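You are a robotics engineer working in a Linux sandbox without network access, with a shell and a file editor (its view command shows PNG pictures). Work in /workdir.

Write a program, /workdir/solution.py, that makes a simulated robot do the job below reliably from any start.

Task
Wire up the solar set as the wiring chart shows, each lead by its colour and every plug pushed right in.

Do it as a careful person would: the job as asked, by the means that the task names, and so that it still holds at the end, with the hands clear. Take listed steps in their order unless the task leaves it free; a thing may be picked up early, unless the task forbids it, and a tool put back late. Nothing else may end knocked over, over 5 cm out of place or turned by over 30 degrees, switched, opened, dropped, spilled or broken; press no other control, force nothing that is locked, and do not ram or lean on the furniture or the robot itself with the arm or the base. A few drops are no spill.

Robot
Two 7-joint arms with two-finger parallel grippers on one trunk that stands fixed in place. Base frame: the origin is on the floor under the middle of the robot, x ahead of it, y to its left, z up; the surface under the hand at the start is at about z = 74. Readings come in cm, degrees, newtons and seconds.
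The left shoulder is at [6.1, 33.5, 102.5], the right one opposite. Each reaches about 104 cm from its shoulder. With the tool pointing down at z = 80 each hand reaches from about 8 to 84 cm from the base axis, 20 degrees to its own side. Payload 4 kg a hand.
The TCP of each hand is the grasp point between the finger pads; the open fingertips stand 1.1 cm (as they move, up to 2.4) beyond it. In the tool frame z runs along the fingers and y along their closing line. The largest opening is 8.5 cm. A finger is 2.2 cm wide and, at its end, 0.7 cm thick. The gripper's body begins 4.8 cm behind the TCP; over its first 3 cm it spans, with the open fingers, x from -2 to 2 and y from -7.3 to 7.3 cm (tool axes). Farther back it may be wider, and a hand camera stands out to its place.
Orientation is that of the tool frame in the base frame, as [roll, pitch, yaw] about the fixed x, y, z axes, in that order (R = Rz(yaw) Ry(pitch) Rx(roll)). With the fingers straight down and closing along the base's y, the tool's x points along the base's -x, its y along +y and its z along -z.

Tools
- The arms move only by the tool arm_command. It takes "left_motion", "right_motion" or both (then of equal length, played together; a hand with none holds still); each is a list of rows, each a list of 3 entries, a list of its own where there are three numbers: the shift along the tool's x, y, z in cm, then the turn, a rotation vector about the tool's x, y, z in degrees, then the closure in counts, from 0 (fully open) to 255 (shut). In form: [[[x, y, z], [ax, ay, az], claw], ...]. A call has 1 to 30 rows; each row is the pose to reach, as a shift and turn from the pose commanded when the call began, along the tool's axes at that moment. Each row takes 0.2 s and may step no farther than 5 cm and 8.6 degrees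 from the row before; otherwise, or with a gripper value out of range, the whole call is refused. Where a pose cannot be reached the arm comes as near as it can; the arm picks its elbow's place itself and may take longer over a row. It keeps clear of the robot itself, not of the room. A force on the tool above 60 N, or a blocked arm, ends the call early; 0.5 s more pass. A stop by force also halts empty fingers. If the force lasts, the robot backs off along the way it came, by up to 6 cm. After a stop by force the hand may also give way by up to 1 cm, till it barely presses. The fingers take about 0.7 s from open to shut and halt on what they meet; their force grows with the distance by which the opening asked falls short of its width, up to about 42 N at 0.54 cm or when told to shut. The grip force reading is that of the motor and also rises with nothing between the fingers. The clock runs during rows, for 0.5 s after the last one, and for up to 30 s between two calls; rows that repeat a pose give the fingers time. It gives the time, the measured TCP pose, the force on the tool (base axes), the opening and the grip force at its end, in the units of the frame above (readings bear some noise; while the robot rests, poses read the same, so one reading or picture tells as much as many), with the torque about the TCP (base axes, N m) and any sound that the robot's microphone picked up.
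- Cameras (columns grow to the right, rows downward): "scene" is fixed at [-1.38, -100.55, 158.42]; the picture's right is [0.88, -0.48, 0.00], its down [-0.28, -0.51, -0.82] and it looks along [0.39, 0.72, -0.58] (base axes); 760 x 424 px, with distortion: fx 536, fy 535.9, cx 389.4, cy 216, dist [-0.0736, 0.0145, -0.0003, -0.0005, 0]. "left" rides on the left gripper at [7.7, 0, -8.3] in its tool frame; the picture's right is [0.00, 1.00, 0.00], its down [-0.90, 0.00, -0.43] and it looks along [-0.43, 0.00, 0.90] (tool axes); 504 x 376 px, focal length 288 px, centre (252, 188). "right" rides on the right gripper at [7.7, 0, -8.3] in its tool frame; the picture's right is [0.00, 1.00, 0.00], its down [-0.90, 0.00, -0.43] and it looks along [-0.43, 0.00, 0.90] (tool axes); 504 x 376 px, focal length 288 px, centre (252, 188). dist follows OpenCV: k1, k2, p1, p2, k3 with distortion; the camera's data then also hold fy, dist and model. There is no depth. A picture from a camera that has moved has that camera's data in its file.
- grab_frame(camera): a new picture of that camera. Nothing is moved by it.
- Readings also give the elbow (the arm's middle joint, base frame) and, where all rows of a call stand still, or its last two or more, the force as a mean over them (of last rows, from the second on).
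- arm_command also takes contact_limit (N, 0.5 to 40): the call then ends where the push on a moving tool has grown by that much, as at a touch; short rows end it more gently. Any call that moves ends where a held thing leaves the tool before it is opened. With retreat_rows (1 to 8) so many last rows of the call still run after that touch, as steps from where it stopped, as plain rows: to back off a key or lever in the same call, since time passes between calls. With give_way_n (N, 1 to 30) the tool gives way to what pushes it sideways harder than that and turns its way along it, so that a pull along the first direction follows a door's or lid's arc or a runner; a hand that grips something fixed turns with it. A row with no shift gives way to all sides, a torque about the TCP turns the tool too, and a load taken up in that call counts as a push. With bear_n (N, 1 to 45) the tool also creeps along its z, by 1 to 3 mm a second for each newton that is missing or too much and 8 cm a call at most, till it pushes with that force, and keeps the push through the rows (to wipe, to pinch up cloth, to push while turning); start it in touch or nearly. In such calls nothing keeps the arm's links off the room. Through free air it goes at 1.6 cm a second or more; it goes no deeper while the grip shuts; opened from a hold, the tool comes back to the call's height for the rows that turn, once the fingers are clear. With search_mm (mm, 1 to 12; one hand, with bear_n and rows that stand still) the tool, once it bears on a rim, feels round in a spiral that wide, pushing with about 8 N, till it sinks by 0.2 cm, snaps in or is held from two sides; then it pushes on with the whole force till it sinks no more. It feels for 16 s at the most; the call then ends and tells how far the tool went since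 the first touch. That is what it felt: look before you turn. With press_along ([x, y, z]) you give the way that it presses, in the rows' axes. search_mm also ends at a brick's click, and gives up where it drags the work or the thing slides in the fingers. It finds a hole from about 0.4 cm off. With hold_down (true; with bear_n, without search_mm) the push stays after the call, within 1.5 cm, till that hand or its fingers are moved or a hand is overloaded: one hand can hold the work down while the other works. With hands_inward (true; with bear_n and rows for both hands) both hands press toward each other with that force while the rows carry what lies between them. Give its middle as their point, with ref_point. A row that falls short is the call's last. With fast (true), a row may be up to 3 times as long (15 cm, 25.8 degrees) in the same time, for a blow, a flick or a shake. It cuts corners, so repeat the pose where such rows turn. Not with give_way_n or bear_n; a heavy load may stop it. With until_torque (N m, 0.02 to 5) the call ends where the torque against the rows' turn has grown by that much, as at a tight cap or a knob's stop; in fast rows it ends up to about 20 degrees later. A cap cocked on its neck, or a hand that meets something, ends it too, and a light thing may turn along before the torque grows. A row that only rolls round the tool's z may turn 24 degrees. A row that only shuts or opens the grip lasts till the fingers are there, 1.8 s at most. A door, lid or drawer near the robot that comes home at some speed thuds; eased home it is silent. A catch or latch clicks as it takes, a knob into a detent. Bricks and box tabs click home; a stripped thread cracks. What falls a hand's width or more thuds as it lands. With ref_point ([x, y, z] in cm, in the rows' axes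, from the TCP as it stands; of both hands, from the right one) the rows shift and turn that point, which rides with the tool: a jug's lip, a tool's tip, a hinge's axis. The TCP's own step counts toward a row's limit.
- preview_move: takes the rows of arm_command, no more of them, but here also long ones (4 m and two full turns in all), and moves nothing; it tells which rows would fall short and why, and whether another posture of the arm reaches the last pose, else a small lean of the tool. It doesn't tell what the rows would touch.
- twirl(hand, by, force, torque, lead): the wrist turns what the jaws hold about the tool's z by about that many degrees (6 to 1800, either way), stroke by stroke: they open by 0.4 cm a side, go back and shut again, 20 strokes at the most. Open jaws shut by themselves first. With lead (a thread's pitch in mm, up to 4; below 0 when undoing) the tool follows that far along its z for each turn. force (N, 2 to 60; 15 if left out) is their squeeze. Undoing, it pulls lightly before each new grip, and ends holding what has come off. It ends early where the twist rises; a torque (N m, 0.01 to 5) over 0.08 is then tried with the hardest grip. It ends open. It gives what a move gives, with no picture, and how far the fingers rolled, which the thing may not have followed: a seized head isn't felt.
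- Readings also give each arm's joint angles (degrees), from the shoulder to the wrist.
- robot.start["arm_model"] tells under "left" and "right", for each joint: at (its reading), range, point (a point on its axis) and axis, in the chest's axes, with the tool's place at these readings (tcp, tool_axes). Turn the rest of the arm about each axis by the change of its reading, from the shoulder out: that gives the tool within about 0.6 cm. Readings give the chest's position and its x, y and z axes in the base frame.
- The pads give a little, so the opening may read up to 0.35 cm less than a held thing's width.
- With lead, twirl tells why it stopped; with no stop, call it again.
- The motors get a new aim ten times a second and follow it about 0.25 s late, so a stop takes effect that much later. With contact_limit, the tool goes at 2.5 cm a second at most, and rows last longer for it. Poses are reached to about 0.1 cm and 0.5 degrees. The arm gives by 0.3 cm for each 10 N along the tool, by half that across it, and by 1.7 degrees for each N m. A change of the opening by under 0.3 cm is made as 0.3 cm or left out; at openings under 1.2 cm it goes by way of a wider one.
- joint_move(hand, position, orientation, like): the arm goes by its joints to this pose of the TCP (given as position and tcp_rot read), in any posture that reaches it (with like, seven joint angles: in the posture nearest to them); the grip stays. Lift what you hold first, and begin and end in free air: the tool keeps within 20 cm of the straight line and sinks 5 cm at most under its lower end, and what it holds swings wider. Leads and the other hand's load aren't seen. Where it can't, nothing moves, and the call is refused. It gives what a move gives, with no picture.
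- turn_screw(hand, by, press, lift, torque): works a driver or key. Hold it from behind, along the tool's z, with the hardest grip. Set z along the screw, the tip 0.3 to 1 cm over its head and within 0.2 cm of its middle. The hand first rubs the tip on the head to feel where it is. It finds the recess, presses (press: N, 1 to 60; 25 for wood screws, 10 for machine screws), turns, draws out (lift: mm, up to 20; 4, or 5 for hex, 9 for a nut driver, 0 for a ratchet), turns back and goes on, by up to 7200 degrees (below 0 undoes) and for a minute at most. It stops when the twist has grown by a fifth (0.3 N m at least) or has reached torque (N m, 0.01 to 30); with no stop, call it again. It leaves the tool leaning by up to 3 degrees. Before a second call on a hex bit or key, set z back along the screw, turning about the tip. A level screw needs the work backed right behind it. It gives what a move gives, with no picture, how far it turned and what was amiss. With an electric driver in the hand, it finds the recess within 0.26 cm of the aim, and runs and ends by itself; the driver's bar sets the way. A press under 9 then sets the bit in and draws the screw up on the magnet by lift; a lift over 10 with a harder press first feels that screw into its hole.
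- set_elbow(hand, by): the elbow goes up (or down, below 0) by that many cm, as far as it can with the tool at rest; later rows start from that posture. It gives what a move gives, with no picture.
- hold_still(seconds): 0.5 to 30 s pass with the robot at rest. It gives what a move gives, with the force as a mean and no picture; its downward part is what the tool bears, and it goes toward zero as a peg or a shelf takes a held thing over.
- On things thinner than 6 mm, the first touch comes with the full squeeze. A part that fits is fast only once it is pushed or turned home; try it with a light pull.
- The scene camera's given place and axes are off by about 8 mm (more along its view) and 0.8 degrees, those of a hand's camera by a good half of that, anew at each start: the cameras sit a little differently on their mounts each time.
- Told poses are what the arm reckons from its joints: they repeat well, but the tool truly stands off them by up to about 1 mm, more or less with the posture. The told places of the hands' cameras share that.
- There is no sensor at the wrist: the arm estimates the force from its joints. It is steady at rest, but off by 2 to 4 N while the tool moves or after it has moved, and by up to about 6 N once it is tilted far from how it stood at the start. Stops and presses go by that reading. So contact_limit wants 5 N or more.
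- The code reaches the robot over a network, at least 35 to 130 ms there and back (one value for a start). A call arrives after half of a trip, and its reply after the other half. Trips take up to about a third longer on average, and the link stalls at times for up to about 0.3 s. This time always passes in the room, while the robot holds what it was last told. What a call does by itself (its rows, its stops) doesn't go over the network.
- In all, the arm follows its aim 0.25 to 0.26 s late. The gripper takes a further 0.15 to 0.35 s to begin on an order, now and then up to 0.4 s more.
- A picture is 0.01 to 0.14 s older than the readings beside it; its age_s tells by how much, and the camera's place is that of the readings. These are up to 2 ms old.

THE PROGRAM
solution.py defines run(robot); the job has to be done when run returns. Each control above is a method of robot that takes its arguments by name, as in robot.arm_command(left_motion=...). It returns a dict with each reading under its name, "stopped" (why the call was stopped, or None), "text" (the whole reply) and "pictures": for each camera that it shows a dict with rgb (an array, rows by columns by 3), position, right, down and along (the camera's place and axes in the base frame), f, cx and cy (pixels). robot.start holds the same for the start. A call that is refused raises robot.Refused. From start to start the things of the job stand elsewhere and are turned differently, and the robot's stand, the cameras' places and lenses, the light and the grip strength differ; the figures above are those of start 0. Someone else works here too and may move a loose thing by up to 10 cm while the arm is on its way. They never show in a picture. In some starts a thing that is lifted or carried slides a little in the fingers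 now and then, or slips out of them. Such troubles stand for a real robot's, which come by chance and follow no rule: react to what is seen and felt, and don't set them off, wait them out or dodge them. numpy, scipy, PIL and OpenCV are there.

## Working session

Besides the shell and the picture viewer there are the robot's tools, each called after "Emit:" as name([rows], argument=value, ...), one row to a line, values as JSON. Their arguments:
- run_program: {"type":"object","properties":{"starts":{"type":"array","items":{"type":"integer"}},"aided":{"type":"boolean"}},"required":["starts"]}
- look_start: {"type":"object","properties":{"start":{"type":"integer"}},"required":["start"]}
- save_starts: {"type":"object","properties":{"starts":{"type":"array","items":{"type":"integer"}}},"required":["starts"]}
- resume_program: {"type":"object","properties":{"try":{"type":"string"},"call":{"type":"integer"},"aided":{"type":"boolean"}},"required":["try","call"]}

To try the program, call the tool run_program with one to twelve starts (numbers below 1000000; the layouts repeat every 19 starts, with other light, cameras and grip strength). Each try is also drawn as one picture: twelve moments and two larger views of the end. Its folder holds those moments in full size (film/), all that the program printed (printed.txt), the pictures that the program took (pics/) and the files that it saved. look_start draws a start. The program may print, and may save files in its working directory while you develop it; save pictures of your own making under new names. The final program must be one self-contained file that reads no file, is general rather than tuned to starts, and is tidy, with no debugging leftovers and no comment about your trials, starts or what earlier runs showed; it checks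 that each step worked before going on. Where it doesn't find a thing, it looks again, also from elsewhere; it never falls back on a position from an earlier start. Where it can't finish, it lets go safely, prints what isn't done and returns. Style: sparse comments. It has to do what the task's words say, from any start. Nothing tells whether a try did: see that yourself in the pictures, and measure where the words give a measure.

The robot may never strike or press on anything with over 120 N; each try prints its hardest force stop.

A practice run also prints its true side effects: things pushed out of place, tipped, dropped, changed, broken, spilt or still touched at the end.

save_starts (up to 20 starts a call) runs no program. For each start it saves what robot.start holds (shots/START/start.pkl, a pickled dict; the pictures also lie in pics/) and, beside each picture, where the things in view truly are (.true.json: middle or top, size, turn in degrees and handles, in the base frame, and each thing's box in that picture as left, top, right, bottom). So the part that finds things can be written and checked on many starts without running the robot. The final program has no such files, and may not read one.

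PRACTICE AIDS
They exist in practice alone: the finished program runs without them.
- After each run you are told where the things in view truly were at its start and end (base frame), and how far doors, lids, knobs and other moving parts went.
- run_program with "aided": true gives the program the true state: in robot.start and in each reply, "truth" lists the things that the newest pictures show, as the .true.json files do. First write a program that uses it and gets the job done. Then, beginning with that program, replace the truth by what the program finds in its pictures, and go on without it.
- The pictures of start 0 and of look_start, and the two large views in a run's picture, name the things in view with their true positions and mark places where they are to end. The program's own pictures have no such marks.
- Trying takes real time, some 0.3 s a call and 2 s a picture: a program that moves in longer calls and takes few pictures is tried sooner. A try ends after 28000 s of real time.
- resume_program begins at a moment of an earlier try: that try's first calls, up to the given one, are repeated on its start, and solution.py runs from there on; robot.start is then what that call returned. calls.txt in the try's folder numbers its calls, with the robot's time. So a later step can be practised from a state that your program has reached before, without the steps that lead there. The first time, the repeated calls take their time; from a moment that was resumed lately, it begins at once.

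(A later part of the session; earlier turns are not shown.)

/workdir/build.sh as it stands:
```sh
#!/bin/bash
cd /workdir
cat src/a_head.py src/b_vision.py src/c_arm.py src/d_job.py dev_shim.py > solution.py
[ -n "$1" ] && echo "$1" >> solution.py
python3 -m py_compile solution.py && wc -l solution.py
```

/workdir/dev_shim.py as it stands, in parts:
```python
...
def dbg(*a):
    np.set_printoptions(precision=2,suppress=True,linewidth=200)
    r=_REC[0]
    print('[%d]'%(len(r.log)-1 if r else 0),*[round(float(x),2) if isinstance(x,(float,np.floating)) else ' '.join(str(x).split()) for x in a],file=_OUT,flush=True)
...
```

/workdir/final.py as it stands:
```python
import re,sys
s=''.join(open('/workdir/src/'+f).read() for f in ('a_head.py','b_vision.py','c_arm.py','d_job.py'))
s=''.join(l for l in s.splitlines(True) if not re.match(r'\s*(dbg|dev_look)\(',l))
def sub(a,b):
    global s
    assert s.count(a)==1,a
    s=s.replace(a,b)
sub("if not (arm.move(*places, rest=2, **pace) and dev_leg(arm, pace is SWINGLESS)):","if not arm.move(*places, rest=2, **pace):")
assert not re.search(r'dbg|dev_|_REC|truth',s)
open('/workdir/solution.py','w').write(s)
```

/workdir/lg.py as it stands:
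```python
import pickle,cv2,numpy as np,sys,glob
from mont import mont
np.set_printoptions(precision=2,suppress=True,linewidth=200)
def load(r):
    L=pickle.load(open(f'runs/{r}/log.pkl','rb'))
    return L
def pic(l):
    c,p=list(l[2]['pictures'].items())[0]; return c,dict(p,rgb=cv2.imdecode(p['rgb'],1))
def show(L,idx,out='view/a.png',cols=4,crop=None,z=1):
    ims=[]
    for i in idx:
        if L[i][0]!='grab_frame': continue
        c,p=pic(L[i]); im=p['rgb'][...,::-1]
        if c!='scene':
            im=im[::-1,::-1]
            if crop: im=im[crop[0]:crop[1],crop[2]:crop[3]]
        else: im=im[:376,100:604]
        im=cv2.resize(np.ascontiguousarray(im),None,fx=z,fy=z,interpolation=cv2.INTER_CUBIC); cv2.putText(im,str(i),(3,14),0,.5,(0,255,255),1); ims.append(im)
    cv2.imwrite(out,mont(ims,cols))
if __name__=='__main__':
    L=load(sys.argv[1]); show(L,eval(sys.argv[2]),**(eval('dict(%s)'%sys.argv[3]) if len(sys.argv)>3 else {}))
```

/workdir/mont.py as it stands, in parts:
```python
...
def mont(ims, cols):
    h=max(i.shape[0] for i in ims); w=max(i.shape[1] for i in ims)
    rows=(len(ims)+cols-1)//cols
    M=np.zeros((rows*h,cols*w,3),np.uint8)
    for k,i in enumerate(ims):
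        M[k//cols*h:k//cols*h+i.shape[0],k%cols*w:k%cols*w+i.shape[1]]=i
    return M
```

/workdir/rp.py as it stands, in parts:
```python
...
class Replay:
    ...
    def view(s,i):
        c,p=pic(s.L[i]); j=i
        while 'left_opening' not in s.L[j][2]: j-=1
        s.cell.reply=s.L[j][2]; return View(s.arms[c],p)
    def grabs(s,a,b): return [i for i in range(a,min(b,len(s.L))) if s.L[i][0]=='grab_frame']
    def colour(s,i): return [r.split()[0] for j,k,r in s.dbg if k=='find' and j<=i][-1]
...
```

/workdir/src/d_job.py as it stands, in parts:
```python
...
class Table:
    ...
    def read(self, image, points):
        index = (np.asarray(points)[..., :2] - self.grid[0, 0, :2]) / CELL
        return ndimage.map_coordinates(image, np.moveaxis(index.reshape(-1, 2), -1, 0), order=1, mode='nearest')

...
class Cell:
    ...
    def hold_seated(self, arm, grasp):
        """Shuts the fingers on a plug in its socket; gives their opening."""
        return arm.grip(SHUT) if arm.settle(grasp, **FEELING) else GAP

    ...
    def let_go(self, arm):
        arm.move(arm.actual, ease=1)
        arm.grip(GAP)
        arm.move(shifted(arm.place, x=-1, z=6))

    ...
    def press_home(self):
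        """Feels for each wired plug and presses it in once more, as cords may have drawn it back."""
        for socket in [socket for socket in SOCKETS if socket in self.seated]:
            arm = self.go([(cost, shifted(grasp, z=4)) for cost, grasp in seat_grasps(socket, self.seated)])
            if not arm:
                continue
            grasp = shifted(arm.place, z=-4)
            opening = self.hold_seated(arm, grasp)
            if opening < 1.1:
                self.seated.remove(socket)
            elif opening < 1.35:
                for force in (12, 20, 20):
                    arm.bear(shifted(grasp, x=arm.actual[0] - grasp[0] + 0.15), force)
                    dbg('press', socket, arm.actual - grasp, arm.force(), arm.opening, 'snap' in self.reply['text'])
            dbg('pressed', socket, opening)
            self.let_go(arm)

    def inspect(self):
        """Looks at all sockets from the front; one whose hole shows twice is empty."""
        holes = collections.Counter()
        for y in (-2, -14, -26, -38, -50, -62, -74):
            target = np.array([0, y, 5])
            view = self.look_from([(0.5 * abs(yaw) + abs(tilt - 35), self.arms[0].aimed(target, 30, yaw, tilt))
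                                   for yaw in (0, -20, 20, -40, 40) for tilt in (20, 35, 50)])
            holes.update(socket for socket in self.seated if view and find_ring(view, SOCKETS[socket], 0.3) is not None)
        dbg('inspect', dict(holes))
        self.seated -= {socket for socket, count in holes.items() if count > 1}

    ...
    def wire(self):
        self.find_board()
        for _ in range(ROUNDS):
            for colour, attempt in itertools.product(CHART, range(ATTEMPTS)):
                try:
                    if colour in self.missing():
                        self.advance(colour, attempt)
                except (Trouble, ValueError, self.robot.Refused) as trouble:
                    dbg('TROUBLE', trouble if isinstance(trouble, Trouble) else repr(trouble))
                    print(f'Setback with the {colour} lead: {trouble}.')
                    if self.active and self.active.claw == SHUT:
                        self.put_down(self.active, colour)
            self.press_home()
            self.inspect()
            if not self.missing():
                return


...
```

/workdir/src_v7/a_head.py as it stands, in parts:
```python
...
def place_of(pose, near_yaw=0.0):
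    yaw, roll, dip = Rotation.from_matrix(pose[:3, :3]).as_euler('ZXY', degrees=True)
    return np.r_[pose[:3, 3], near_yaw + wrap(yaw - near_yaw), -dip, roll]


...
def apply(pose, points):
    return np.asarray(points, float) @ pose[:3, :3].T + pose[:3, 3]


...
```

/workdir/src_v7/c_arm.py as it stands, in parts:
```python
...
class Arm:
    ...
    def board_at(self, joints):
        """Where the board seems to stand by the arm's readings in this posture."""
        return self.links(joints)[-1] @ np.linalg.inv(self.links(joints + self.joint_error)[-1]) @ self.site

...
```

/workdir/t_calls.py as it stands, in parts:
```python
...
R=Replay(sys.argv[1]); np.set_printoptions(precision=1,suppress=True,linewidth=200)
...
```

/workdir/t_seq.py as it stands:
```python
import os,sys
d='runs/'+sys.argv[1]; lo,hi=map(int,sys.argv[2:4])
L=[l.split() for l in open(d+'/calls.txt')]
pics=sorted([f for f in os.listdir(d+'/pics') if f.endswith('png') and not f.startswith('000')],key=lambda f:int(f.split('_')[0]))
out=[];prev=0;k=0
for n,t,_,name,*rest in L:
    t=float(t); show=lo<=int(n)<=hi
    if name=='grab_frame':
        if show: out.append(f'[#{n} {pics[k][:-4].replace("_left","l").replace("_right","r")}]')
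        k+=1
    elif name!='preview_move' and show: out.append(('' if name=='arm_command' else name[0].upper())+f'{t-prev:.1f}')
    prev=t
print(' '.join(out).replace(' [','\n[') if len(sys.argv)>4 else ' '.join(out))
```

```bash
cd /workdir && grep -h inspect runs/014*/dbg.txt runs/028*/dbg.txt | sed 's/.*inspect//' | sort | uniq -c; python3 - <<'E'
def sub(f,a,b):
    p='src/'+f; s=open(p).read(); assert s.count(a)==1,a; open(p,'w').write(s.replace(a,b))
sub('d_job.py','''        """Feels for each wired plug and presses it in once more, as cords may have drawn it back."""
''','''        """Presses each wired plug in once more, as cords may have drawn it back; gives the sockets where one was felt."""
        felt = set()
''')
sub('d_job.py','''            opening = self.hold_seated(arm, grasp)
            if opening < 1.1:
                self.seated.remove(socket)
            elif opening < 1.35:
                for force''','''            if 1.1 < self.hold_seated(arm, grasp) < 1.35:
                felt.add(socket)
                for force''')
sub('d_job.py','''            dbg('pressed', socket, opening)
            self.let_go(arm)
''','''            dbg('pressed', socket, arm.opening)
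            self.let_go(arm)
        return felt
''')
sub('d_job.py','''    def inspect(self):
        """Looks at all sockets from the front; one whose hole shows twice is empty."""
''','''    def inspect(self, felt):
        """Looks at all sockets from the front; one is empty if its hole shows, which takes two views where a plug was felt."""
''')
sub('d_job.py',"if count > 1}","if count > (socket in felt)}")
sub('d_job.py','''            self.press_home()
            self.inspect()
''','''            self.inspect(self.press_home())
''')
sub('d_job.py','''"""Looks at all sockets from the front; one is empty if its hole shows, which takes two views where a plug was felt."""''','''"""Looks at the sockets from the front; one is empty if its hole shows (twice, where a plug was felt)."""''')
sub('d_job.py','''"""Presses each wired plug in once more, as cords may have drawn it back; gives the sockets where one was felt."""''','''"""Presses each wired plug in again, as cords may have drawn it back; gives the sockets where one was felt."""''')
E
python3 final.py && python3 -m py_compile solution.py && cp solution.py final_v8.py && ./build.sh && cat t_ins.py | head -30; cat sm.py | head -30; cat d.sh
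```

```text
     23  {}
1368 solution.py
from rp import *
# usage: t_ins.py bad|all RUN starts...
for k in sys.argv[3:]:
    R=Replay(sys.argv[2]+'_start'+k); D=R.dbg
    for n,(i,kk,t) in enumerate(D):
        if kk!='gripped': continue
        seg=list(itertools.takewhile(lambda x:x[1] not in('find','inspect'),D[n+1:])); P=[x for x in seg if x[1]=='push']
        if not P: continue
        ok='True' in P[-1][2]; tries=sum(x[2].startswith('7 ') for x in P)
        if sys.argv[1]=='bad' and ok and tries==1: continue
        col=R.colour(i); hv=[x for x in D[:n] if x[1]=='hover'][-1]; fr=[x for x in D[:n] if x[1]=='free'][-1]; p=nums(hv[2])[0]; f=nums(fr[2])[0]
        side=[x for x in D[:n] if x[1]=='plan'][-1][2].split()[1]; arm=R.arms[side]; g=R.grabs(0,hv[0]+1)[-1]; v=R.view(g); arm.board=arm.board_at(v.joints)
        T=sorted(R.truth(g,col,arm),key=lambda c:np.linalg.norm(c[0]-p[:3])); e=''
        if T and np.linalg.norm(T[0][0]-p[:3])<1.5: e=(frame([0,0,0,p[3]])[:3,:3].T@(p[:3]-T[0][0])).round(2),T[0][1]
        h=nums(t); print(f'{k}:{i} {col[:3]} z{p[2]:.2f}/{f[2]:.2f} p{p[4]:.0f}/{f[4]:.0f} ov,h {" ".join(hv[2].split()[-2:])} err{e} op{t.split()[0]} hold{h[0][[0,2]]} Fz{h[1][2]:.0f} ->',
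              ' '.join(('| ' if x[2].startswith('7 ') else '')+'%.2f'%nums(x[2])[0][0] for x in P),'op',P[-1][2].split()[-1],'OK' if ok else '')
import sys,glob,re,collections
for f in sorted(glob.glob(f'runs/{sys.argv[1]}*/dbg.txt'),key=lambda f:int(re.search(r'start(\d+)',f)[1])):
    out=[];pend='';tug=False
    L=open(f).read().split('\n')
    for i,l in enumerate(L):
        m=re.match(r'\[(\d+)\] (\w+) ?(.*)',l)
        if not m: continue
        n,k,r=m.groups()
        if k=='find':
            c=r.split()[0][:3].upper()
            if c!=pend: out.append('| '+c); pend=c
        if k in('TUG','ANEW','PLUG'): tug=k if k!='PLUG' else False
        if k=='pressed' and not 1.1<float(r.split()[-1])<1.35: out.append('PRESS:'+r)
        if k=='plan':
            if tug: out.append(tug+'@'+n)
            elif r.endswith('None'): out.append('move')
            tug=False
        if k=='cord' and float(r.split()[0])<0.1: out.append('(empty)')
        if k in('END','inspect'): out.append('\n   %s %s'%(k,r) if r not in('{}',) else '')
        if k=='push' and not re.match(r'\[\d+\] push (?!7 )',L[i+1]): out.append(('ok' if 'True' in r else 'NOSNAP@%s(%s)'%(n,r.split('[')[1].split()[0])))
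        if k in('TROUBLE','STOPPED','REFUSED'): out.append('!%s@%s'%('_'.join(r.replace('the ','').split()[-3:]) if k=='TROUBLE' else k+':'+r[:40],n))
    o=[]
    for x in out:
        if o and x[:1]=='!' and o[-1].split('@')[0]==x.split('@')[0]: o[-1]+='+'
        else: o.append(x)
    print(f.split('/')[1],' '.join(o))
#!/bin/bash
# d.sh RUN START FROM TO
awk -v a=$3 -v b=$4 '{n=substr($1,2,length($1)-2)+0; if(n>=a&&n<=b) print}' runs/$1_start$2/dbg.txt | grep -v "] free " | cut -c1-${5:-170}
```

Emit:
run_program(starts=[312,330,316,318], aided=true)

```text
start 312: the program ran to its end; ended at 1422 s after 790 calls; force stops 0; side effects: none; picture: runs/036_start312/film.png
truly, at the start (base frame, cm): yellow lead middle [57.3, 2.7, 74.3]; yellow plug middle [58.2, 15.6, 74.6], turned -4.0 degrees; yellow plug middle [62.3, 14.7, 74.6], turned 158.0 degrees; red lead middle [57.7, -23.0, 74.4]; red plug middle [49.9, -12.5, 74.6], turned 31.0 degrees; red plug middle [54.2, -10.6, 74.6], turned -87.0 degrees; black lead middle [62.6, -46.3, 74.2]; black plug middle [58.0, -34.4, 74.6], turned -176.0 degrees; black plug middle [62.1, -33.2, 74.6], turned 138.0 degrees; white lead middle [40.9, -10.4, 74.2]; white plug middle [41.9, 2.5, 74.6], turned 150.0 degrees; white plug middle [46.0, 1.5, 74.6], turned -2.0 degrees; blue lead middle [54.7, 17.0, 74.2]; blue plug middle [53.0, 29.5, 74.6], turned -177.0 degrees; blue plug middle [57.2, 30.0, 74.6], turned 49.0 degrees; orange lead middle [58.8, -13.5, 74.3]
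truly, at the end (base frame, cm): yellow lead middle [59.7, 12.1, 76.4]; yellow plug middle [65.6, 5.8, 79.0], turned 91.0 degrees; red lead middle [54.7, 10.4, 76.1]; red plug middle [65.6, 2.0, 79.0], turned 90.0 degrees; red plug middle [65.6, 14.5, 79.0], turned 90.0 degrees; black lead middle [53.8, -8.2, 76.6]; black plug middle [65.6, -15.8, 79.0], turned -89.0 degrees; black plug middle [65.6, -1.8, 79.1], turned -99.0 degrees; white lead middle [53.6, -15.1, 76.3]; white plug middle [65.6, -9.0, 79.0], turned 82.0 degrees; white plug middle [65.6, -22.8, 79.0], turned 89.0 degrees; blue lead middle [54.2, -36.1, 77.6]; blue plug middle [65.6, -29.8, 79.0], turned -90.0 degrees; blue plug middle [65.6, -36.5, 79.0], turned -90.0 degrees; orange lead middle [59.7, -31.6, 76.5]; orange plug middle [65.6, -44.5, 79.0], turned 101.0 degrees
All leads are wired.
wall 1973 s, cpu 31 s

start 330: the program ran to its end; ended at 1136 s after 679 calls; force stops 0; side effects: none; picture: runs/036_start330/film.png
truly, at the start (base frame, cm): yellow lead middle [56.4, 13.4, 74.3]; yellow plug middle [52.1, 25.7, 74.6], turned 16.0 degrees; yellow plug middle [56.2, 26.4, 74.6], turned -179.0 degrees; red lead middle [48.7, -5.9, 74.3]; red plug middle [50.8, 6.4, 74.6], turned 145.0 degrees; red plug middle [53.8, 6.3, 74.6], turned -7.0 degrees; black lead middle [57.5, -39.5, 74.3]; black plug middle [57.1, -26.5, 74.6], turned 158.0 degrees; black plug middle [61.2, -27.2, 74.6], turned 173.0 degrees; white lead middle [40.6, -0.5, 74.4]; white plug middle [40.3, 12.0, 74.6], turned -30.0 degrees; white plug middle [44.7, 11.6, 74.6], turned 163.0 degrees; blue lead middle [60.8, 26.5, 74.3]; blue plug middle [54.9, 38.0, 74.6], turned -169.0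 degrees; blue plug middle [58.8, 39.3, 74.6], turned 111.0 degrees; orange lead middle [52.9, -12.3, 74.3]
truly, at the end (base frame, cm): yellow lead middle [54.6, 26.5, 76.9]; yellow plug middle [65.6, 15.8, 79.0], turned -167.0 degrees; yellow plug middle [65.6, 36.0, 79.0], turned 90.0 degrees; red lead middle [55.1, 16.7, 77.2]; red plug middle [65.6, 24.5, 79.0], turned -82.0 degrees; red plug middle [65.6, 12.0, 79.0], turned 92.0 degrees; black lead middle [56.4, 2.5, 77.7]; black plug middle [65.6, 8.2, 79.0], turned 104.0 degrees; black plug middle [65.6, -5.8, 79.0], turned -90.0 degrees; white lead middle [54.9, -8.3, 77.0]; white plug middle [65.6, 1.0, 79.0], turned -90.0 degrees; white plug middle [65.6, -12.8, 79.0], turned 93.0 degrees; blue lead middle [55.7, -18.0, 77.2]; blue plug middle [65.6, -26.5, 79.0], turned -89.0 degrees; blue plug middle [65.6, -19.8, 79.0], turned -90.0 degrees; orange lead middle [61.9, -21.7, 77.2]
Setback with the black lead: the plug does not lie free.
Setback with the black lead: the plug did not go home.
All leads are wired.
wall 1583 s, cpu 25 s

start 316: the program ran to its end; ended at 1091 s after 627 calls; force stops 0; side effects: none; picture: runs/036_start316/film.png
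truly, at the start (base frame, cm): yellow lead middle [60.0, 20.7, 74.2]; yellow plug middle [58.8, 32.6, 74.6], turned 16.0 degrees; yellow plug middle [62.9, 33.4, 74.6], turned -174.0 degrees; red lead middle [51.9, -0.8, 74.3]; red plug middle [49.9, 12.0, 74.6], turned 172.0 degrees; red plug middle [54.1, 11.9, 74.6], turned 168.0 degrees; black lead middle [62.6, -28.0, 74.3]; black plug middle [58.7, -15.6, 74.6], turned 165.0 degrees; black plug middle [62.9, -15.0, 74.6], turned 33.0 degrees; white lead middle [41.8, -3.3, 74.3]; white plug middle [42.2, 9.7, 74.6], turned 156.0 degrees; white plug middle [46.3, 8.9, 74.6], turned 2.0 degrees; blue lead middle [47.4, 28.9, 74.3]; blue plug middle [44.7, 41.6, 74.6], turned 178.0 degrees; blue plug middle [48.9, 41.8, 74.6], turned 96.0 degrees; orange lead middle [60.7, -2.0, 74.2]
truly, at the end (base frame, cm): red lead middle [56.9, 24.6, 76.9]; black lead middle [53.5, 12.4, 77.2]; white lead middle [53.4, 4.1, 76.5]; blue lead middle [53.6, -11.8, 76.9]; blue plug middle [65.6, -16.5, 79.0], turned -93.0 degrees; blue plug middle [65.6, -9.8, 79.0], turned 90.0 degrees; orange lead middle [57.2, -11.7, 76.3]; orange plug middle [65.6, -24.5, 79.0], turned 90.0 degrees; green lead middle [56.2, -17.6, 77.5]; green plug middle [65.6, -6.3, 79.0], turned -93.0 degrees; green plug middle [65.6, -32.5, 79.0], turned 85.0 degrees
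All leads are wired.
wall 1486 s, cpu 21 s

start 318: the program ran to its end; ended at 1911 s after 1056 calls; force stops 0; side effects: none; picture: runs/036_start318/film.png
truly, at the start (base frame, cm): yellow lead middle [63.5, 8.7, 74.2]; yellow plug middle [58.5, 19.7, 74.6], turned 35.0 degrees; yellow plug middle [62.2, 21.9, 74.6], turned -155.0 degrees; red lead middle [47.0, -18.2, 74.3]; red plug middle [51.0, -5.7, 74.6], turned -102.0 degrees; red plug middle [54.5, -7.8, 74.6], turned 126.0 degrees; black lead middle [58.3, -42.5, 74.3]; black plug middle [57.8, -29.5, 74.6], turned 155.0 degrees; black plug middle [61.9, -30.0, 74.6], turned 11.0 degrees; white lead middle [46.4, -5.4, 74.3]; white plug middle [42.4, 6.7, 74.6], turned -165.0 degrees; white plug middle [45.9, 7.6, 74.6], turned -171.0 degrees; blue lead middle [54.9, 21.4, 74.3]; blue plug middle [55.5, 34.3, 74.6], turned 162.0 degrees; blue plug middle [59.6, 33.5, 74.6], turned 80.0 degrees; orange lead middle [62.4, -18.1, 74.3]
truly, at the end (base frame, cm): yellow lead middle [54.1, 21.9, 76.4]; yellow plug middle [65.6, 31.0, 79.0], turned -90.0 degrees; yellow plug middle [65.6, 10.8, 79.0], turned -85.0 degrees; red lead middle [54.0, 10.8, 76.7]; red plug middle [65.6, 7.0, 79.0], turned -89.0 degrees; red plug middle [65.6, 19.5, 79.0], turned -87.0 degrees; black lead middle [53.5, -2.8, 76.5]; black plug middle [65.6, 3.2, 79.0], turned 90.0 degrees; black plug middle [65.5, -10.8, 79.1], turned -109.0 degrees; white lead middle [53.6, -9.9, 76.7]; white plug middle [65.6, -17.8, 79.0], turned 88.0 degrees; white plug middle [65.6, -4.0, 79.0], turned 90.0 degrees; blue lead middle [54.5, -26.6, 76.9]; blue plug middle [65.6, -24.8, 79.0], turned -89.0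 degrees; blue plug middle [65.6, -31.5, 79.0], turned -89.0 degrees; orange lead middle [59.7, -24.9, 76.0]
Setback with the yellow lead: the plug does not lie free.
Setback with the green lead: the plug did not go home.
Setback with the green lead: stopped in row 26 (right hand): the force on the tool changed by as much as was asked; the commanded pose now lies on the row's line, as far along as the tool got.
Setback with the green lead: the plug did not go home.
Setback with the green lead: stopped in row 13 (right hand): the force on the tool changed by as much as was asked; the commanded pose now lies on the row's line, as far along as the tool got.
Setback with the green lead: stopped in row 4 (right hand): the force on the tool changed by as much as was asked; the commanded pose now lies on the row's line, as far along as the tool got.
Setback with the green lead: the plug is not where it was.
Setback with the green lead: the plug is not where it was.
Setback with the green lead: stopped in row 8 (right hand): the held thing left the tool; the commanded pose is now the measured one.
All leads are wired.
wall 2460 s, cpu 39 s
```

```bash
cd /workdir && cp final_v8.py solution.py; ls -d runs/03[6-9]* runs/04* 2>/dev/null
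```

```text
runs/036_start312
runs/036_start316
runs/036_start318
runs/036_start330
```

```bash
cd /workdir && export OMP_NUM_THREADS=1 OPENBLAS_NUM_THREADS=1 && python3 sm.py 036 | cut -c1-700; cat rp.py; python3 t_ins.py bad 036 312 330 316 318 2>&1 | cut -c1-330
```

```text
036_start312 | YEL TUG@30 ok ok | ORA ok TUG@166 ANEW@186 ok ok | RED ok ok | WHI ok ok | BLA TUG@352 ok ok | GRE ok ok | BLU move TUG@513 move ok ok  
   END []
036_start316 | YEL ok ok | ORA ok ok | RED ok ok | WHI ok ok | BLA ok ok | GRE ok ok | BLU NOSNAP@417(-1.12) NOSNAP@421(-1.1) ok ok  
   END []
036_start318 | YEL !not_lie_free@33 TUG@41 ok ok | ORA ok ok | RED ok ok | WHI ok ok | BLA TUG@317 ok ok | GRE NOSNAP@412(0.66) !STOPPED:stopped in row 5 (right hand): the held @418 !not_go_home@418 !STOPPED:stopped in row 26 (right hand): the forc@437 !as_tool_got@437 NOSNAP@467(0.71) !not_go_home@468 !STOPPED:stopped in row 8 (right hand): the force@469 TUG@479 !STOPPED:stopped in row 13 (right hand): the forc@490 !as_tool_got@494 TUG@500 !STOPPED:stopped in row 4 (right hand): the force@511 !as_tool_got@515 !where_it_was@523+ TUG@540 !STOPPED:stopped in row 8 (right hand): the held @575 !now_measured_one@575 TUG@602 | BLU ok ok  | GRE ok ok  
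   END []
036_start330 | YEL ok ok | ORA ok ok | RED NOSNAP@185(0.16) ok | WHI ok ok | BLA !not_lie_free@294 ok NOSNAP@343(-0.95) NOSNAP@348(-0.87) NOSNAP@353(-1.17) !not_go_home@354 ok | GRE ok ok | BLU ok ok  
   END []
from lg import *
import re,time
DRY=1
exec(''.join(open(f'src/{n}.py').read() for n in ('a_head','b_vision','c_arm','d_job')))
def dbg(*a): print(*[round(float(x),2) if isinstance(x,(float,np.floating)) else x for x in a])
BGR={'yellow':(0,255,255),'red':(0,0,255),'blue':(255,80,0),'orange':(0,140,255),'green':(0,200,0),'white':(255,255,255),'black':(160,0,160)}
def labels(v):
    P=v.paint(); S=np.array([P[c] for c in CHART]); k=S.argmax(0); m=np.minimum(S.max(0),1)
    im=(np.array([BGR[c] for c in CHART])[k]*m[...,None]).astype(np.uint8); im[v.free==0]=(60,60,60)
    return im
class O: pass
def nums(s): return [np.array(x.split(),float) for x in re.findall(r'\[([-\d.e+ ]+)\]',s)]
class Replay:
    def __init__(s,r):
        s.L=load(r); s.name=r; s.dbg=[]
        for l in open(f'runs/{r}/dbg.txt'):
            m=re.match(r'\[(\d+)\] (\w+) ?(.*)',l)
            if m: s.dbg.append((int(m[1]),m[2],m[3]))
        st=dict(s.L[0][2]); st['pictures']={c:dict(p,rgb=cv2.imdecode(p['rgb'],1)) for c,p in st['pictures'].items()}
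        ro=O(); ro.start=st; s.cell=Cell(ro); s.arms={a.side:a for a in s.cell.arms}
        s.coarse=frame(nums([r for i,k,r in s.dbg if k=='board'][0])[0]+[0,0,74,0])
        for a in s.cell.arms:
            a.site=a.board=s.coarse; View(a,st['pictures'][a.side]).paint()
        for i,k,r in s.dbg:
            if k=='calibrated':
                a=s.arms[r.split()[0]]; n=nums(r); a.site=a.board=frame(n[1]); a.camera_error=n[2]; a.joint_error=n[3] if len(n)>3 else np.zeros(7)
    def view(s,i):
        c,p=pic(s.L[i]); j=i
        while 'left_opening' not in s.L[j][2]: j-=1
        s.cell.reply=s.L[j][2]; return View(s.arms[c],p)
    def grabs(s,a,b): return [i for i in range(a,min(b,len(s.L))) if s.L[i][0]=='grab_frame']
    def colour(s,i): return [r.split()[0] for j,k,r in s.dbg if k=='find' and j<=i][-1]
    def truth(s,i,colour,arm):
        return [(apply(np.linalg.inv(arm.board),x['centre']),x.get('tilt_deg',x.get('tilt'))) for x in s.L[i][2].get('truth',[]) if x['name']==colour+' plug']
def outline(v,pose,im,col=(255,255,0),parts=None):
    t=np.radians(np.arange(0,360,15))
    for part in parts or (BODY,TAIL,PIN):
        pts=np.concatenate([np.c_[np.full(24,x),r*np.cos(t),r*np.sin(t)] for x,r in part])
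        cv2.polylines(im,[cv2.convexHull((v.project(apply(pose,pts))*16).astype(np.int32))],True,col,1,cv2.LINE_AA,4)
330:174 red z0.60/0.74 p-0/0 ov,h 0.82 0.05 err(array([ 0.14, -0.04, -0.01]), 90) op1.19 hold[-0.36 -0.32] Fz1 -> | -0.61 -0.44 -0.21 0.16 op 1.19 
330:336 bla z1.23/0.71 p-23/-21 ov,h 0.68 0.0 err(array([-0.36,  0.26,  0.32]), 77) op1.19 hold[-0.25 -0.72] Fz1 -> | -0.97 -0.95 | -0.89 -0.87 | -1.17 -1.17 op 1.15 
316:407 blu z0.79/1.07 p8/9 ov,h 0.8 0.0 err(array([-0.23,  0.06,  0.12]), 90) op1.19 hold[-0.34 -0.25] Fz3 -> | -1.13 -1.12 | -1.10 -1.10 | -0.73 -0.61 -0.19 op 1.19 OK
318:401 gre z0.60/0.69 p-0/3 ov,h 0.85 0.0 err op1.2 hold[-0.36 -0.35] Fz2 -> | -0.53 -0.38 -0.02 0.66 op 1.15 
318:455 gre z0.60/0.74 p-0/2 ov,h 0.82 0.0 err op1.2 hold[-0.37 -0.37] Fz2 -> | -0.18 0.21 0.71 op 1.15 
```

```bash
cd /workdir && export OMP_NUM_THREADS=1 OPENBLAS_NUM_THREADS=1 && ./d.sh 036 318 395 470 190; cat t_see.py; cat t_calls.py
```

```text
[398] hover [-14.13 -59.37 0.6 71.57 -0. 0. ] 0.85 0.0
[401] gripped 1.2 33.5 [-0.36 -0.03 -0.35 0.25 12.05 0.18] [0.5 0.5 1.7]
[405] top [ -12.49 -85.28 50.02 -359.99 45.04 0.07] [ 2.1 0.3 -0.3] [ 13.5 1.8 57.5 83.2 -34.4 64.6 -130. ]
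[406] carried 1.2 [1.8 0.5 2.8] 775.3
[409] push 7 [-0.53 -0.03 -0.01 -0.14 0.05 0.21] [-4.8 1.2 0.41] False 1.2
[410] push 13 [-0.38 0.02 -0. -0.37 -0.27 -0.07] [-13.6 1.3 -0.38] False 1.2
[411] push 19 [-0.02 -0.01 0.11 -0.46 -0.05 0.22] [-17.7 2. 0.62] False 1.2
[412] push 25 [ 0.66 -0.1 0.32 -0.83 0.56 0.19] [-18.5 2.6 0.93] False 1.15
[417] noshove 0.0
[418] STOPPED stopped in row 5 (right hand): the held thing left the tool; the commanded pose is now the measured one
[418] TROUBLE the plug did not go home
[424] find green -52.22 [-18.6 -80.4 -85.4 0.87]
[424] PLUG
[428] plan 66.56 right [-19. -80. -85. 0.] [-18. -52.5] [ -8. -78. 0. 0.] tap pump in
[432] hover [-18.62 -80.59 0.6 -86.39 -0. 0. ] 0.82 0.0
[435] gripped 1.2 33.7 [-0.37 0.02 -0.32 0.07 11.96 -0.14] [1.5 1.3 0.9]
[437] STOPPED stopped in row 26 (right hand): the force on the tool changed by as much as was asked; the commanded pose now
[437] TROUBLE stopped in row 26 (right hand): the force on the tool changed by as much as was asked; the commanded pose now lies on the row's line, as far along as the tool got
[444] find green -73.89 [ -9.6 -73.7 3.8 0.86]
[444] PLUG
[447] plan 58.39 right [-10. -74. 4. 0.] [-18. -52.5] [ -8. -78. 0. 0.] tap pump in
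[451] hover [ -9.49 -73.62 0.6 4.72 -0. 0. ] 0.82 0.0
[455] gripped 1.2 33.7 [-0.37 -0.01 -0.37 -0.19 11.98 -0.1 ] [1.9 0. 1.6]
[458] elbow -2.78 [ -81.8 29.3 -119.8 91.7 52.4 66. 141.2] [-11.36 -65.81 48.68 -0.27 44.75 0.18]
[460] top [-12.49 -48.53 50.01 -0.02 44.99 -0. ] [ 1.7 -0.81 -3.5 ] [ -61.3 8.1 -102.7 85.4 39.4 63. 133.4]
[461] carried 1.2 [1.5 0.7 0.1] 911.3
[465] push 7 [-0.18 -0.02 0.18 -0.26 0.71 -0.1 ] [-0.1 1.1 -0.8] False 1.2
[466] push 13 [ 0.21 -0.06 0.06 -0.26 0.31 -0.1 ] [-7.4 0.69 -1.8 ] False 1.15
[467] push 19 [ 0.71 -0.05 -0.11 -0.28 0.01 -0.19] [-15.4 1.48 -3.9 ] False 1.15
[468] TROUBLE the plug did not go home
[469] STOPPED stopped in row 8 (right hand): the force on the tool changed by as much as was asked; the commanded pose now l
from rp import *
# usage: run:call ... shows picture + labels for last grab at or before call
ims=[]
for a in sys.argv[1:]:
    r,i=a.split(':'); r=r if '_' in r else RUN+'_start'+r; RUN=r.split('_')[0]; R=Replay(r); g=R.grabs(0,int(i)+1)[-1]; v=R.view(g); col=R.colour(g+1)
    im=v.rgb[...,::-1].copy(); lab=labels(v); P=find_plugs(v,col)
    for p,o in P: outline(v,p,lab)
    print(a,g,col,[np.r_[place_of(p)[[0,1,3]].round(1),round(o,2)].tolist() for p,o in P],'true',[c.round(1).tolist() for c,t in R.truth(g,col,v.arm)])
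    for x in (im,lab):
        x=np.ascontiguousarray(x[::-1,::-1][60:]); cv2.putText(x,f'{r[-2:]}:{g}',(3,14),0,.5,(0,255,255),1); ims.append(x)
cv2.imwrite('view/a.png',mont(ims,4))
from rp import *
R=Replay(sys.argv[1]); np.set_printoptions(precision=1,suppress=True,linewidth=200)
for i in range(int(sys.argv[2]),int(sys.argv[3])+1):
    n,kw,r=R.L[i]
    if n in('grab_frame','preview_move'): print(i,n[:4]); continue
    if 'refused' in r: print(i,n,r); continue
    side='left' if 'left_motion' in kw or kw.get('hand')=='left' else 'right'; a=R.arms[side]; R.cell.reply=r; a.resume()
    print(i,side[0],len(kw.get(side+'_motion',[])),a.actual[:5],'F',a.force(),'op',a.opening,(r['stopped'] or '')[:60].replace('stopped in ',''),*([a.joints.round().astype(int)] if len(sys.argv)>4 else []))
```

```bash
cd /workdir && export OMP_NUM_THREADS=1 OPENBLAS_NUM_THREADS=1 && cat > t_raw.py <<'E'
from rp import *
ims=[]
for a in sys.argv[1:]:
    r,i=a.split(':'); r=r if '_' in r else RUN+'_start'+r; RUN=r.split('_')[0]; R=Replay(r); g=R.grabs(0,int(i)+1)[-1]; v=R.view(g)
    im=np.ascontiguousarray(v.rgb[...,::-1]); cv2.putText(im,f'{r[-3:]}:{g}',(3,18),0,.6,(0,255,255),2); ims.append(im)
cv2.imwrite('view/a.png',mont(ims,3))
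E
python3 t_raw.py 036_start318:408 318:415 318:424 318:444 318:464 318:476 && python3 t_calls.py 036_start318 402 418 | cut -c1-150 && python3 t_calls.py 036_start318 435 440 j| cut -c1-190 && python3 t_calls.py 036_start318 456 472 | cut -c1-150
```

```text
402 r 8 [ -14.3  -59.9    9.4 -288.7   12.1] F [ 1.2  1.5 -0.3] op 1.2 
403 r 25 [ -11.5  -68.    48.9 -359.7   44.7] F [ 1.6  1.2 -0.6] op 1.2 
404 r 14 [ -12.4  -85.4   49.9 -359.8   44.8] F [ 2.1  0.3 -0.3] op 1.2 
405 grab
406 r 26 [  -8.   -52.3    9.5 -359.9   12.2] F [1.8 0.5 2.8] op 1.2 
407 r 9 [  -3.4  -52.2    4.6 -359.9   12.2] F [-0.5  1.6  0.9] op 1.2 
408 grab
409 r 3 [  -2.2  -52.3    4.7 -360.1   12.1] F [-4.8  1.2  0.4] op 1.2 
410 r 3 [  -2.1  -52.2    4.7 -360.4   11.8] F [-13.6   1.3  -0.4] op 1.2 
411 r 3 [  -1.7  -52.2    4.8 -360.5   12. ] F [-17.7   2.    0.6] op 1.2 
412 r 3 [  -1.   -52.3    5.  -360.8   12.6] F [-18.5   2.6   0.9] op 1.15 
413 r 2 [  -1.   -52.3    5.  -360.7   12.7] F [-0.9  2.2  0.4] op 1.15 
414 r 1 [  -1.1  -52.3    5.  -360.7   12.7] F [-0.5  1.3  1.4] op 2.11 
415 grab
416 r 6 [  -4.7  -52.2    4.5 -360.1    6. ] F [1.6 1.4 1.8] op 2.11 
417 r 1 [  -4.7  -52.3    4.7 -360.1    6.1] F [0.6 1.7 2.9] op 0.0 
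418 r 7 [  -6.7  -52.2    4.6 -360.1    6. ] F [ 2.3 -0.   1.5] op 0.0 row 5 (right hand): the held thing left the tool;
435 r 1 [-18.6 -80.2   0.3 -86.3  12. ] F [1.5 1.3 0.9] op 1.2  [-15  41  -3 110  29  29  81]
436 r 8 [-18.6 -80.1   9.5 -85.3  12.1] F [ 2.5  1.7 -3.1] op 1.2  [-19  30  -9 106  24  43  88]
437 r 27 [-11.6 -71.4  47.2   1.1  43.3] F [ 2.8  4.2 -9.2] op 1.2 row 26 (right hand): the force on the tool change [ -95   26 -114   92   37   58  160]
438 r 17 [-10.3 -73.9   1.1   0.4  12.8] F [ 4.  -0.3  5.1] op 1.2  [-44  53 -50 106  66  39 138]
439 r 2 [-10.3 -73.9   1.1   0.4  12.8] F [ 3.8 -0.2  5.2] op 1.2  [-44  53 -50 106  66  39 138]
440 r 1 [-10.3 -73.8   1.2   0.4  12.5] F [ 1.6 -0.2 -0.3] op 2.09  [-44  53 -50 105  66  39 138]
456 r 8 [-11.  -73.8   9.4   3.5  11.8] F [2.3 1.4 0.6] op 1.2 
457 r 18 [-11.4 -65.8  48.7  -0.2  44.7] F [ 3.5  2.8 -7.3] op 1.2 
458 r 0 [-11.3 -65.8  48.7  -0.3  44.7] F [ 2.1  0.9 -6.3] op 1.2 
459 r 13 [-12.6 -48.6  50.1   0.1  45. ] F [ 1.7 -0.8 -3.5] op 1.2 
460 grab
461 r 26 [ -7.9 -78.5   9.7   0.2  12.2] F [1.5 0.7 0.1] op 1.2 
462 r 9 [ -3.4 -78.6   4.8   0.2  12.2] F [ 1.   0.6 -0.4] op 1.2 
463 r 4 [ -3.4 -78.6   4.7  -0.2  11.9] F [1.4 1.5 1. ] op 1.2 
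464 grab
465 r 3 [ -1.9 -78.5   4.8  -0.3  12.7] F [-0.1  1.1 -0.8] op 1.2 
466 r 3 [ -1.5 -78.6   4.7  -0.3  12.3] F [-7.4  0.7 -1.8] op 1.15 
467 r 3 [ -1.  -78.6   4.5  -0.3  12. ] F [-15.4   1.5  -3.9] op 1.15 
468 r 8 [ -4.  -78.6   4.5  -0.2  11.9] F [2.9 0.7 0.5] op 1.15 
469 r 9 [ -6.7 -76.7   2.8  -0.3  12.7] F [3.4 0.  6.6] op 1.15 row 8 (right hand): the force on the tool changed
470 r 2 [ -6.8 -76.7   2.8  -0.4  12.4] F [3.4 0.2 6.3] op 1.15 
471 r 1 [ -6.8 -76.7   3.   -0.3  12.6] F [1.9 0.6 0.3] op 2.09 
472 r 5 [ -7.9 -76.7   8.5  -0.3  11.9] F [ 2.9  0.6 -1.3] op 2.09 
```

View /workdir/view/a.png

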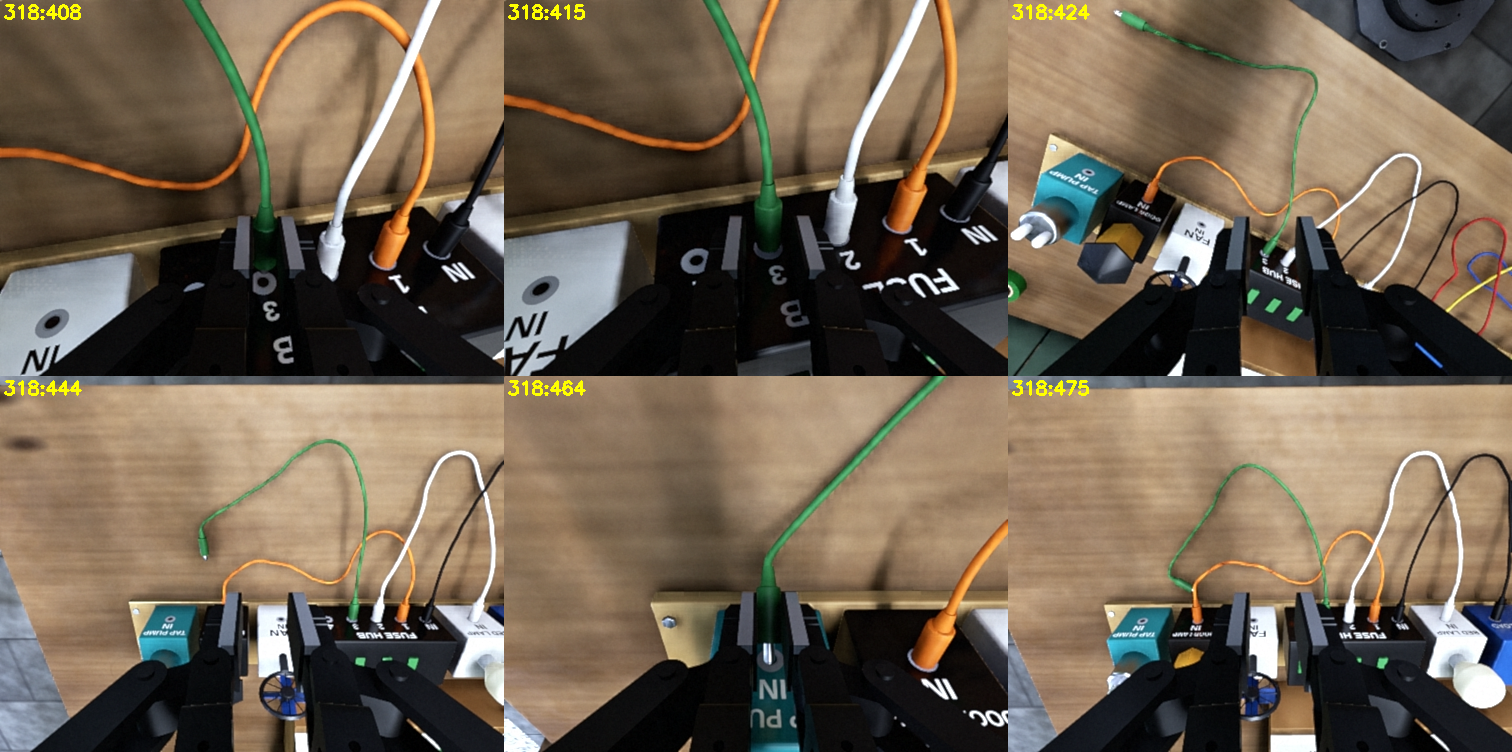

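```bash
cd /workdir && python3 - <<'E'
import re,glob,collections
hist=collections.Counter()
for f in sorted(glob.glob('runs/0[1-9][0-9]_start*/dbg.txt')):
    n=int(f.split('/')[1][:3])
    if n not in (14,28,36): continue
    seqs=[];cur=None
    for l in open(f):
        m=re.match(r'\[(\d+)\] (push|shove|noshove) (\S+) ?(.*)',l)
        if not m: continue
        if m[2]=='noshove': cur.append(('N',m[3])); continue
        v=[[float(x) for x in s.split()] for s in re.findall(r'\[([-\d.e+ ]+)\]',m[4])]
        if m[2]=='push' and m[3]=='7': cur=[int(m[1])]; seqs.append(cur)
        cur.append((m[2][0]+m[3],v[0][0],round(-v[1][0]),'True' in l))
    for s in seqs:
        ok=s[-1][-1] is True
        hist[(len(s)-1,ok)]+=1
        if len(s)-1>=6 or any(x[0][0] in 'sN' for x in s[1:]) or (not ok and len(s)>3):
            print(f.split('/')[1].replace('_start',':'),s[0],' '.join(f'{x[0]}:{x[1]}'+(f'/{x[2]}' if len(x)>2 else '') for x in s[1:]),'OK' if ok else '--')
print(sorted(hist.items()))
E
python3 t_seq.py 035_start330 150 520 | tr '[' '\n' | awk 'NF>12' | cut -c1-260
```

```text
014:10 107 p7:-0.59/8 p13:-0.43/14 p19:-0.08/20 p25:0.61/23 --
014:10 113 p7:0.01/3 p13:0.04/15 p19:0.21/22 p25:0.63/28 --
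014:10 198 p7:-0.66/9 p13:-0.51/14 p19:-0.41/22 p25:-0.36/28 p31:-0.33/33 p31:-0.06/29 p31:0.2/27 OK
014:11 51 p7:-0.63/7 p13:-0.5/12 p19:-0.23/20 p25:0.34/20 p31:0.63/31 --
014:11 58 p7:-0.24/1 p13:0.12/10 p19:0.67/-1 --
014:16 306 p7:-0.6/9 p13:-0.44/13 p19:-0.3/21 p25:0.32/20 p31:0.72/28 --
014:16 313 p7:-0.21/2 p13:0.14/10 p19:0.32/22 p25:0.7/23 --
014:9 225 p7:-0.68/8 p13:-0.57/13 p19:-0.19/19 p25:0.72/18 --
014:9 393 p7:-0.58/7 p13:-0.43/13 p19:-0.3/20 p25:-0.24/27 p31:-0.22/33 p31:0.21/27 OK
014:9 430 p7:-0.84/9 p13:-0.77/12 p19:-0.61/20 p25:-0.05/20 p31:0.75/24 --
028:45 356 p7:-0.63/8 p13:-0.45/13 p19:-0.08/20 p25:0.55/23 s10:-0.86/15 s20:-0.45/18 OK
028:45 422 p7:-0.58/7 p13:-0.43/11 p19:-0.04/19 p25:0.65/20 s10:-0.79/16 s20:-0.63/22 OK
028:51 45 p7:-0.56/5 p13:-0.39/11 p19:0.04/17 p25:0.7/20 s10:-0.9/15 s20:-0.49/19 OK
028:54 110 p7:-0.64/7 p13:-0.41/10 p19:-0.07/19 p25:0.54/20 s10:-0.91/11 s20:-0.84/22 s27:-0.71/28 s34:-0.32/28 s41:-0.19/35 N:0.77 --
028:54 537 p7:-0.54/7 p13:-0.38/13 p19:-0.01/19 p25:0.44/22 s10:-0.85/18 s20:-0.69/26 s27:-0.47/32 OK
028:55 462 p7:-0.57/10 p13:-0.45/17 p19:-0.02/21 p25:0.73/22 s10:-0.91/15 s20:-0.68/23 OK
036:318 409 p7:-0.53/5 p13:-0.38/14 p19:-0.02/18 p25:0.66/18 N:0.0 --
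036:318 465 p7:-0.18/0 p13:0.21/7 p19:0.71/15 --
036:330 182 p7:-0.61/7 p13:-0.44/13 p19:-0.21/20 p25:0.16/21 s10:-0.95/15 s20:-0.23/15 s27:-0.22/32 s34:-0.21/34 s41:0.12/36 OK
[((2, False), 15), ((2, True), 19), ((3, False), 2), ((3, True), 281), ((4, False), 4), ((4, True), 64), ((5, False), 4), ((5, True), 4), ((6, True), 5), ((7, True), 2), ((9, True), 1), ((10, False), 1)]
#161 189l] 2.0 2.2 1.3 4.9 17.6 3.1 5.8 2.3 1.2 1.1 1.2 1.1 1.0 1.1 1.8 1.3 1.1 1.0 1.1 1.6 2.6 
#192 224l] 2.0 2.2 1.1 4.8 4.0 3.9 15.8 2.7 5.6 2.3 1.2 1.1 1.1 1.2 0.9 1.2 1.5 3.1 
#220 255l] 2.1 2.2 1.3 4.9 3.5 3.7 2.3 1.1 1.2 1.1 1.2 0.9 1.2 1.7 1.4 1.1 1.1 1.0 1.1 1.7 2.5 
#250 287l] 2.1 2.1 1.2 4.8 19.6 2.8 5.8 2.3 1.4 1.1 1.2 1.1 1.2 1.1 0.9 1.0 1.5 3.3 
#277 316l] 2.1 2.1 1.4 1.1 4.9 7.4 2.4 1.1 1.4 1.1 1.3 0.9 1.2 1.5 4.4 2.6 
#304 344r] 2.1 2.1 1.2 4.8 4.0 3.9 16.0 2.5 5.8 2.3 1.3 1.2 1.1 1.2 1.1 1.0 1.1 1.8 1.3 1.1 1.2 1.1 1.2 1.1 1.8 1.0 1.1 1.6 2.6 
#342 385r] 2.4 2.2 1.3 1.2 4.8 3.8 12.8 17.7 0.9 1.2 1.6 2.6 
#363 407r] 2.1 2.2 1.3 1.4 4.8 9.8 13.1 1.0 1.1 1.6 2.6 
#403 450r] 2.2 2.1 1.4 1.1 4.8 18.9 S1.3 3.2 5.7 2.4 1.3 1.2 1.1 1.2 1.1 1.0 1.1 1.7 1.4 1.1 1.2 1.1 1.2 1.1 2.7 7.3 0.9 1.1 1.6 2.5 
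#488 538r] 2.1 2.1 1.3 1.4 4.9 17.4 2.3 5.5 2.4 1.3 1.2 1.1 1.2 1.1 1.1 1.0 1.1 1.6 3.1 
```

```bash
cd /workdir && export OMP_NUM_THREADS=1 OPENBLAS_NUM_THREADS=1 && cat > t_shove.py <<'E'
from rp import *
np.set_printoptions(precision=2,suppress=True,linewidth=200)
for r,a,b in eval(sys.argv[1]):
    R=Replay(r); print(r)
    for g in R.grabs(a,b):
        v=R.view(g); arm=v.arm; arm.board=arm.board_at(v.joints)
        for x in R.L[g][2].get('truth',[]):
            if x['name']==R.colour(a)+' plug':
                c=apply(np.linalg.inv(arm.board),x['centre'])
                if c[0]>-5 and c[2]>3: print('  ',g,c,{k:v for k,v in x.items() if k not in('name','centre','box','size')},'hand',place_of(v.hand)[:5],'op',v.opening)
E
python3 t_shove.py "[('036_start318',408,476),('036_start330',180,215),('028_start54',108,135),('028_start54',535,560),('028_start45',355,375),('028_start51',44,60)]" | cut -c1-220; ./d.sh 028 54 113 150 130
```

```text
036_start318
036_start330
   181 [ -3.15 -11.54   4.93] {'yaw': -24.0, 'tilt': 90, 'foot_top_z': [78.3, 79.6]} hand [ -3.44 -11.5    4.63  -0.02  11.92] op 1.19
   188 [ -1.65 -11.54   4.83] {'yaw': 0.0, 'tilt': 94, 'foot_top_z': [78.1, 79.6]} hand [ -1.56 -11.49   4.76  -0.21  11.9 ] op 2.03
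   191 [ -1.65 -11.53   4.83] {'yaw': 1.0, 'tilt': 94, 'foot_top_z': [78.1, 79.6]} hand [ -4.75 -11.5    4.46   0.2    5.92] op 0.59
   202 [ -1.3  -11.54   4.99] {'yaw': -9.0, 'tilt': 91, 'foot_top_z': [78.3, 79.6]} hand [-17.33 -40.44  27.97  -0.14  -0.01] op 2.06
   207 [ -1.28 -11.57   4.97] {'yaw': -9.0, 'tilt': 91, 'foot_top_z': [78.3, 79.6]} hand [-15.06 -40.72   6.28 -89.73  11.89] op 2.06
   210 [ -1.28 -11.56   4.97] {'yaw': -9.0, 'tilt': 91, 'foot_top_z': [78.3, 79.6]} hand [ -8.11 -40.85   7.23 -89.25  11.85] op 2.06
028_start54
   116 [-1.18  0.    5.14] {'yaw': -92.0, 'tilt': 90, 'foot_top_z': [78.3, 79.7]} hand [ -1.21 -20.21   5.63  -0.05  12.  ] op 2.16
   116 [ -1.71 -20.2    5.4 ] {'yaw': 103.0, 'tilt': 81, 'foot_top_z': [78.1, 80.5]} hand [ -1.21 -20.21   5.63  -0.05  12.  ] op 2.16
   119 [-1.18  0.    5.14] {'yaw': -93.0, 'tilt': 90, 'foot_top_z': [78.3, 79.7]} hand [ -4.71 -20.26   4.65   0.3    5.92] op 0.59
   119 [ -1.71 -20.2    5.4 ] {'yaw': 103.0, 'tilt': 81, 'foot_top_z': [78.1, 80.5]} hand [ -4.71 -20.26   4.65   0.3    5.92] op 0.59
   132 [-1.17  0.05  5.15] {'yaw': -93.0, 'tilt': 90, 'foot_top_z': [78.3, 79.7]} hand [-17.22 -20.36  28.12   0.16  -0.21] op 2.07
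028_start54
028_start45
028_start51
   44 [ -3.21 -20.32   4.96] {'yaw': -77.0, 'tilt': 90, 'foot_top_z': [78.4, 79.7]} hand [ -3.42 -20.2    4.72   0.13  12.08] op 1.22
   51 [ -1.71 -20.23   4.86] {'yaw': -12.0, 'tilt': 92, 'foot_top_z': [78.2, 79.6]} hand [ -1.03 -20.15   5.12  -0.07  12.51] op 2.13
   55 [ -1.71 -20.23   4.86] {'yaw': -12.0, 'tilt': 92, 'foot_top_z': [78.2, 79.6]} hand [ -4.69 -20.1    4.49  -0.02   5.97] op 0.65
[113] push 25 [ 0.54 -0.04 0.43 -0.08 0.15 0.1 ] [-20.11 0.32 3.76] False 1.16
[120] shove 10 [-0.91 -0.04 0.08 0.01 -0.6 0. ] [-11.2 -0.09 2.48] False 0.59
[121] shove 20 [-0.84 -0.14 0.18 -0.21 -0.3 -0.19] [-21.71 0.62 3.26] False 0.59
[122] shove 27 [-0.71 -0.14 0.18 -0.31 -0.2 -0.19] [-28. 0.23 2.45] False 0.65
[123] shove 34 [-0.32 -0.14 0.13 -0.5 0.1 -0.09] [-28.5 -0.36 -1.45] False 0.71
[124] shove 41 [-0.19 -0.17 0.12 0.15 -0.2 -0.59] [-35.1 2.35 0.14] False 0.77
[124] noshove 0.77
[125] TROUBLE the plug did not go home
[132] find yellow -20.39 [ -4.5 -21.9 26.7 0.85] [ -6.1 -13.4 -71.4 0.59]
[132] PLUG
[135] plan 2.67 left [ -5. -22. 27. 0.] [ -1.73 -20.2 ] [ -8. -20. 0. 0.] controller solar
[141] hover [ -4.56 -21.81 0.84 23.75 -13.39 -0.06] 0.81 0.0
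[145] gripped 1.21 33.4 [-0.35 0. -0.14 0.18 12. 0.1 ] [0.8 1. 1.8]
[147] carried True 1.21 [ 0.7 -0.2 0.3] 229.2
[150] push 7 [-0.52 0.03 0.04 -0.22 -0.1 0.4 ] [-6.4 1.11 0.89] False 1.21
```

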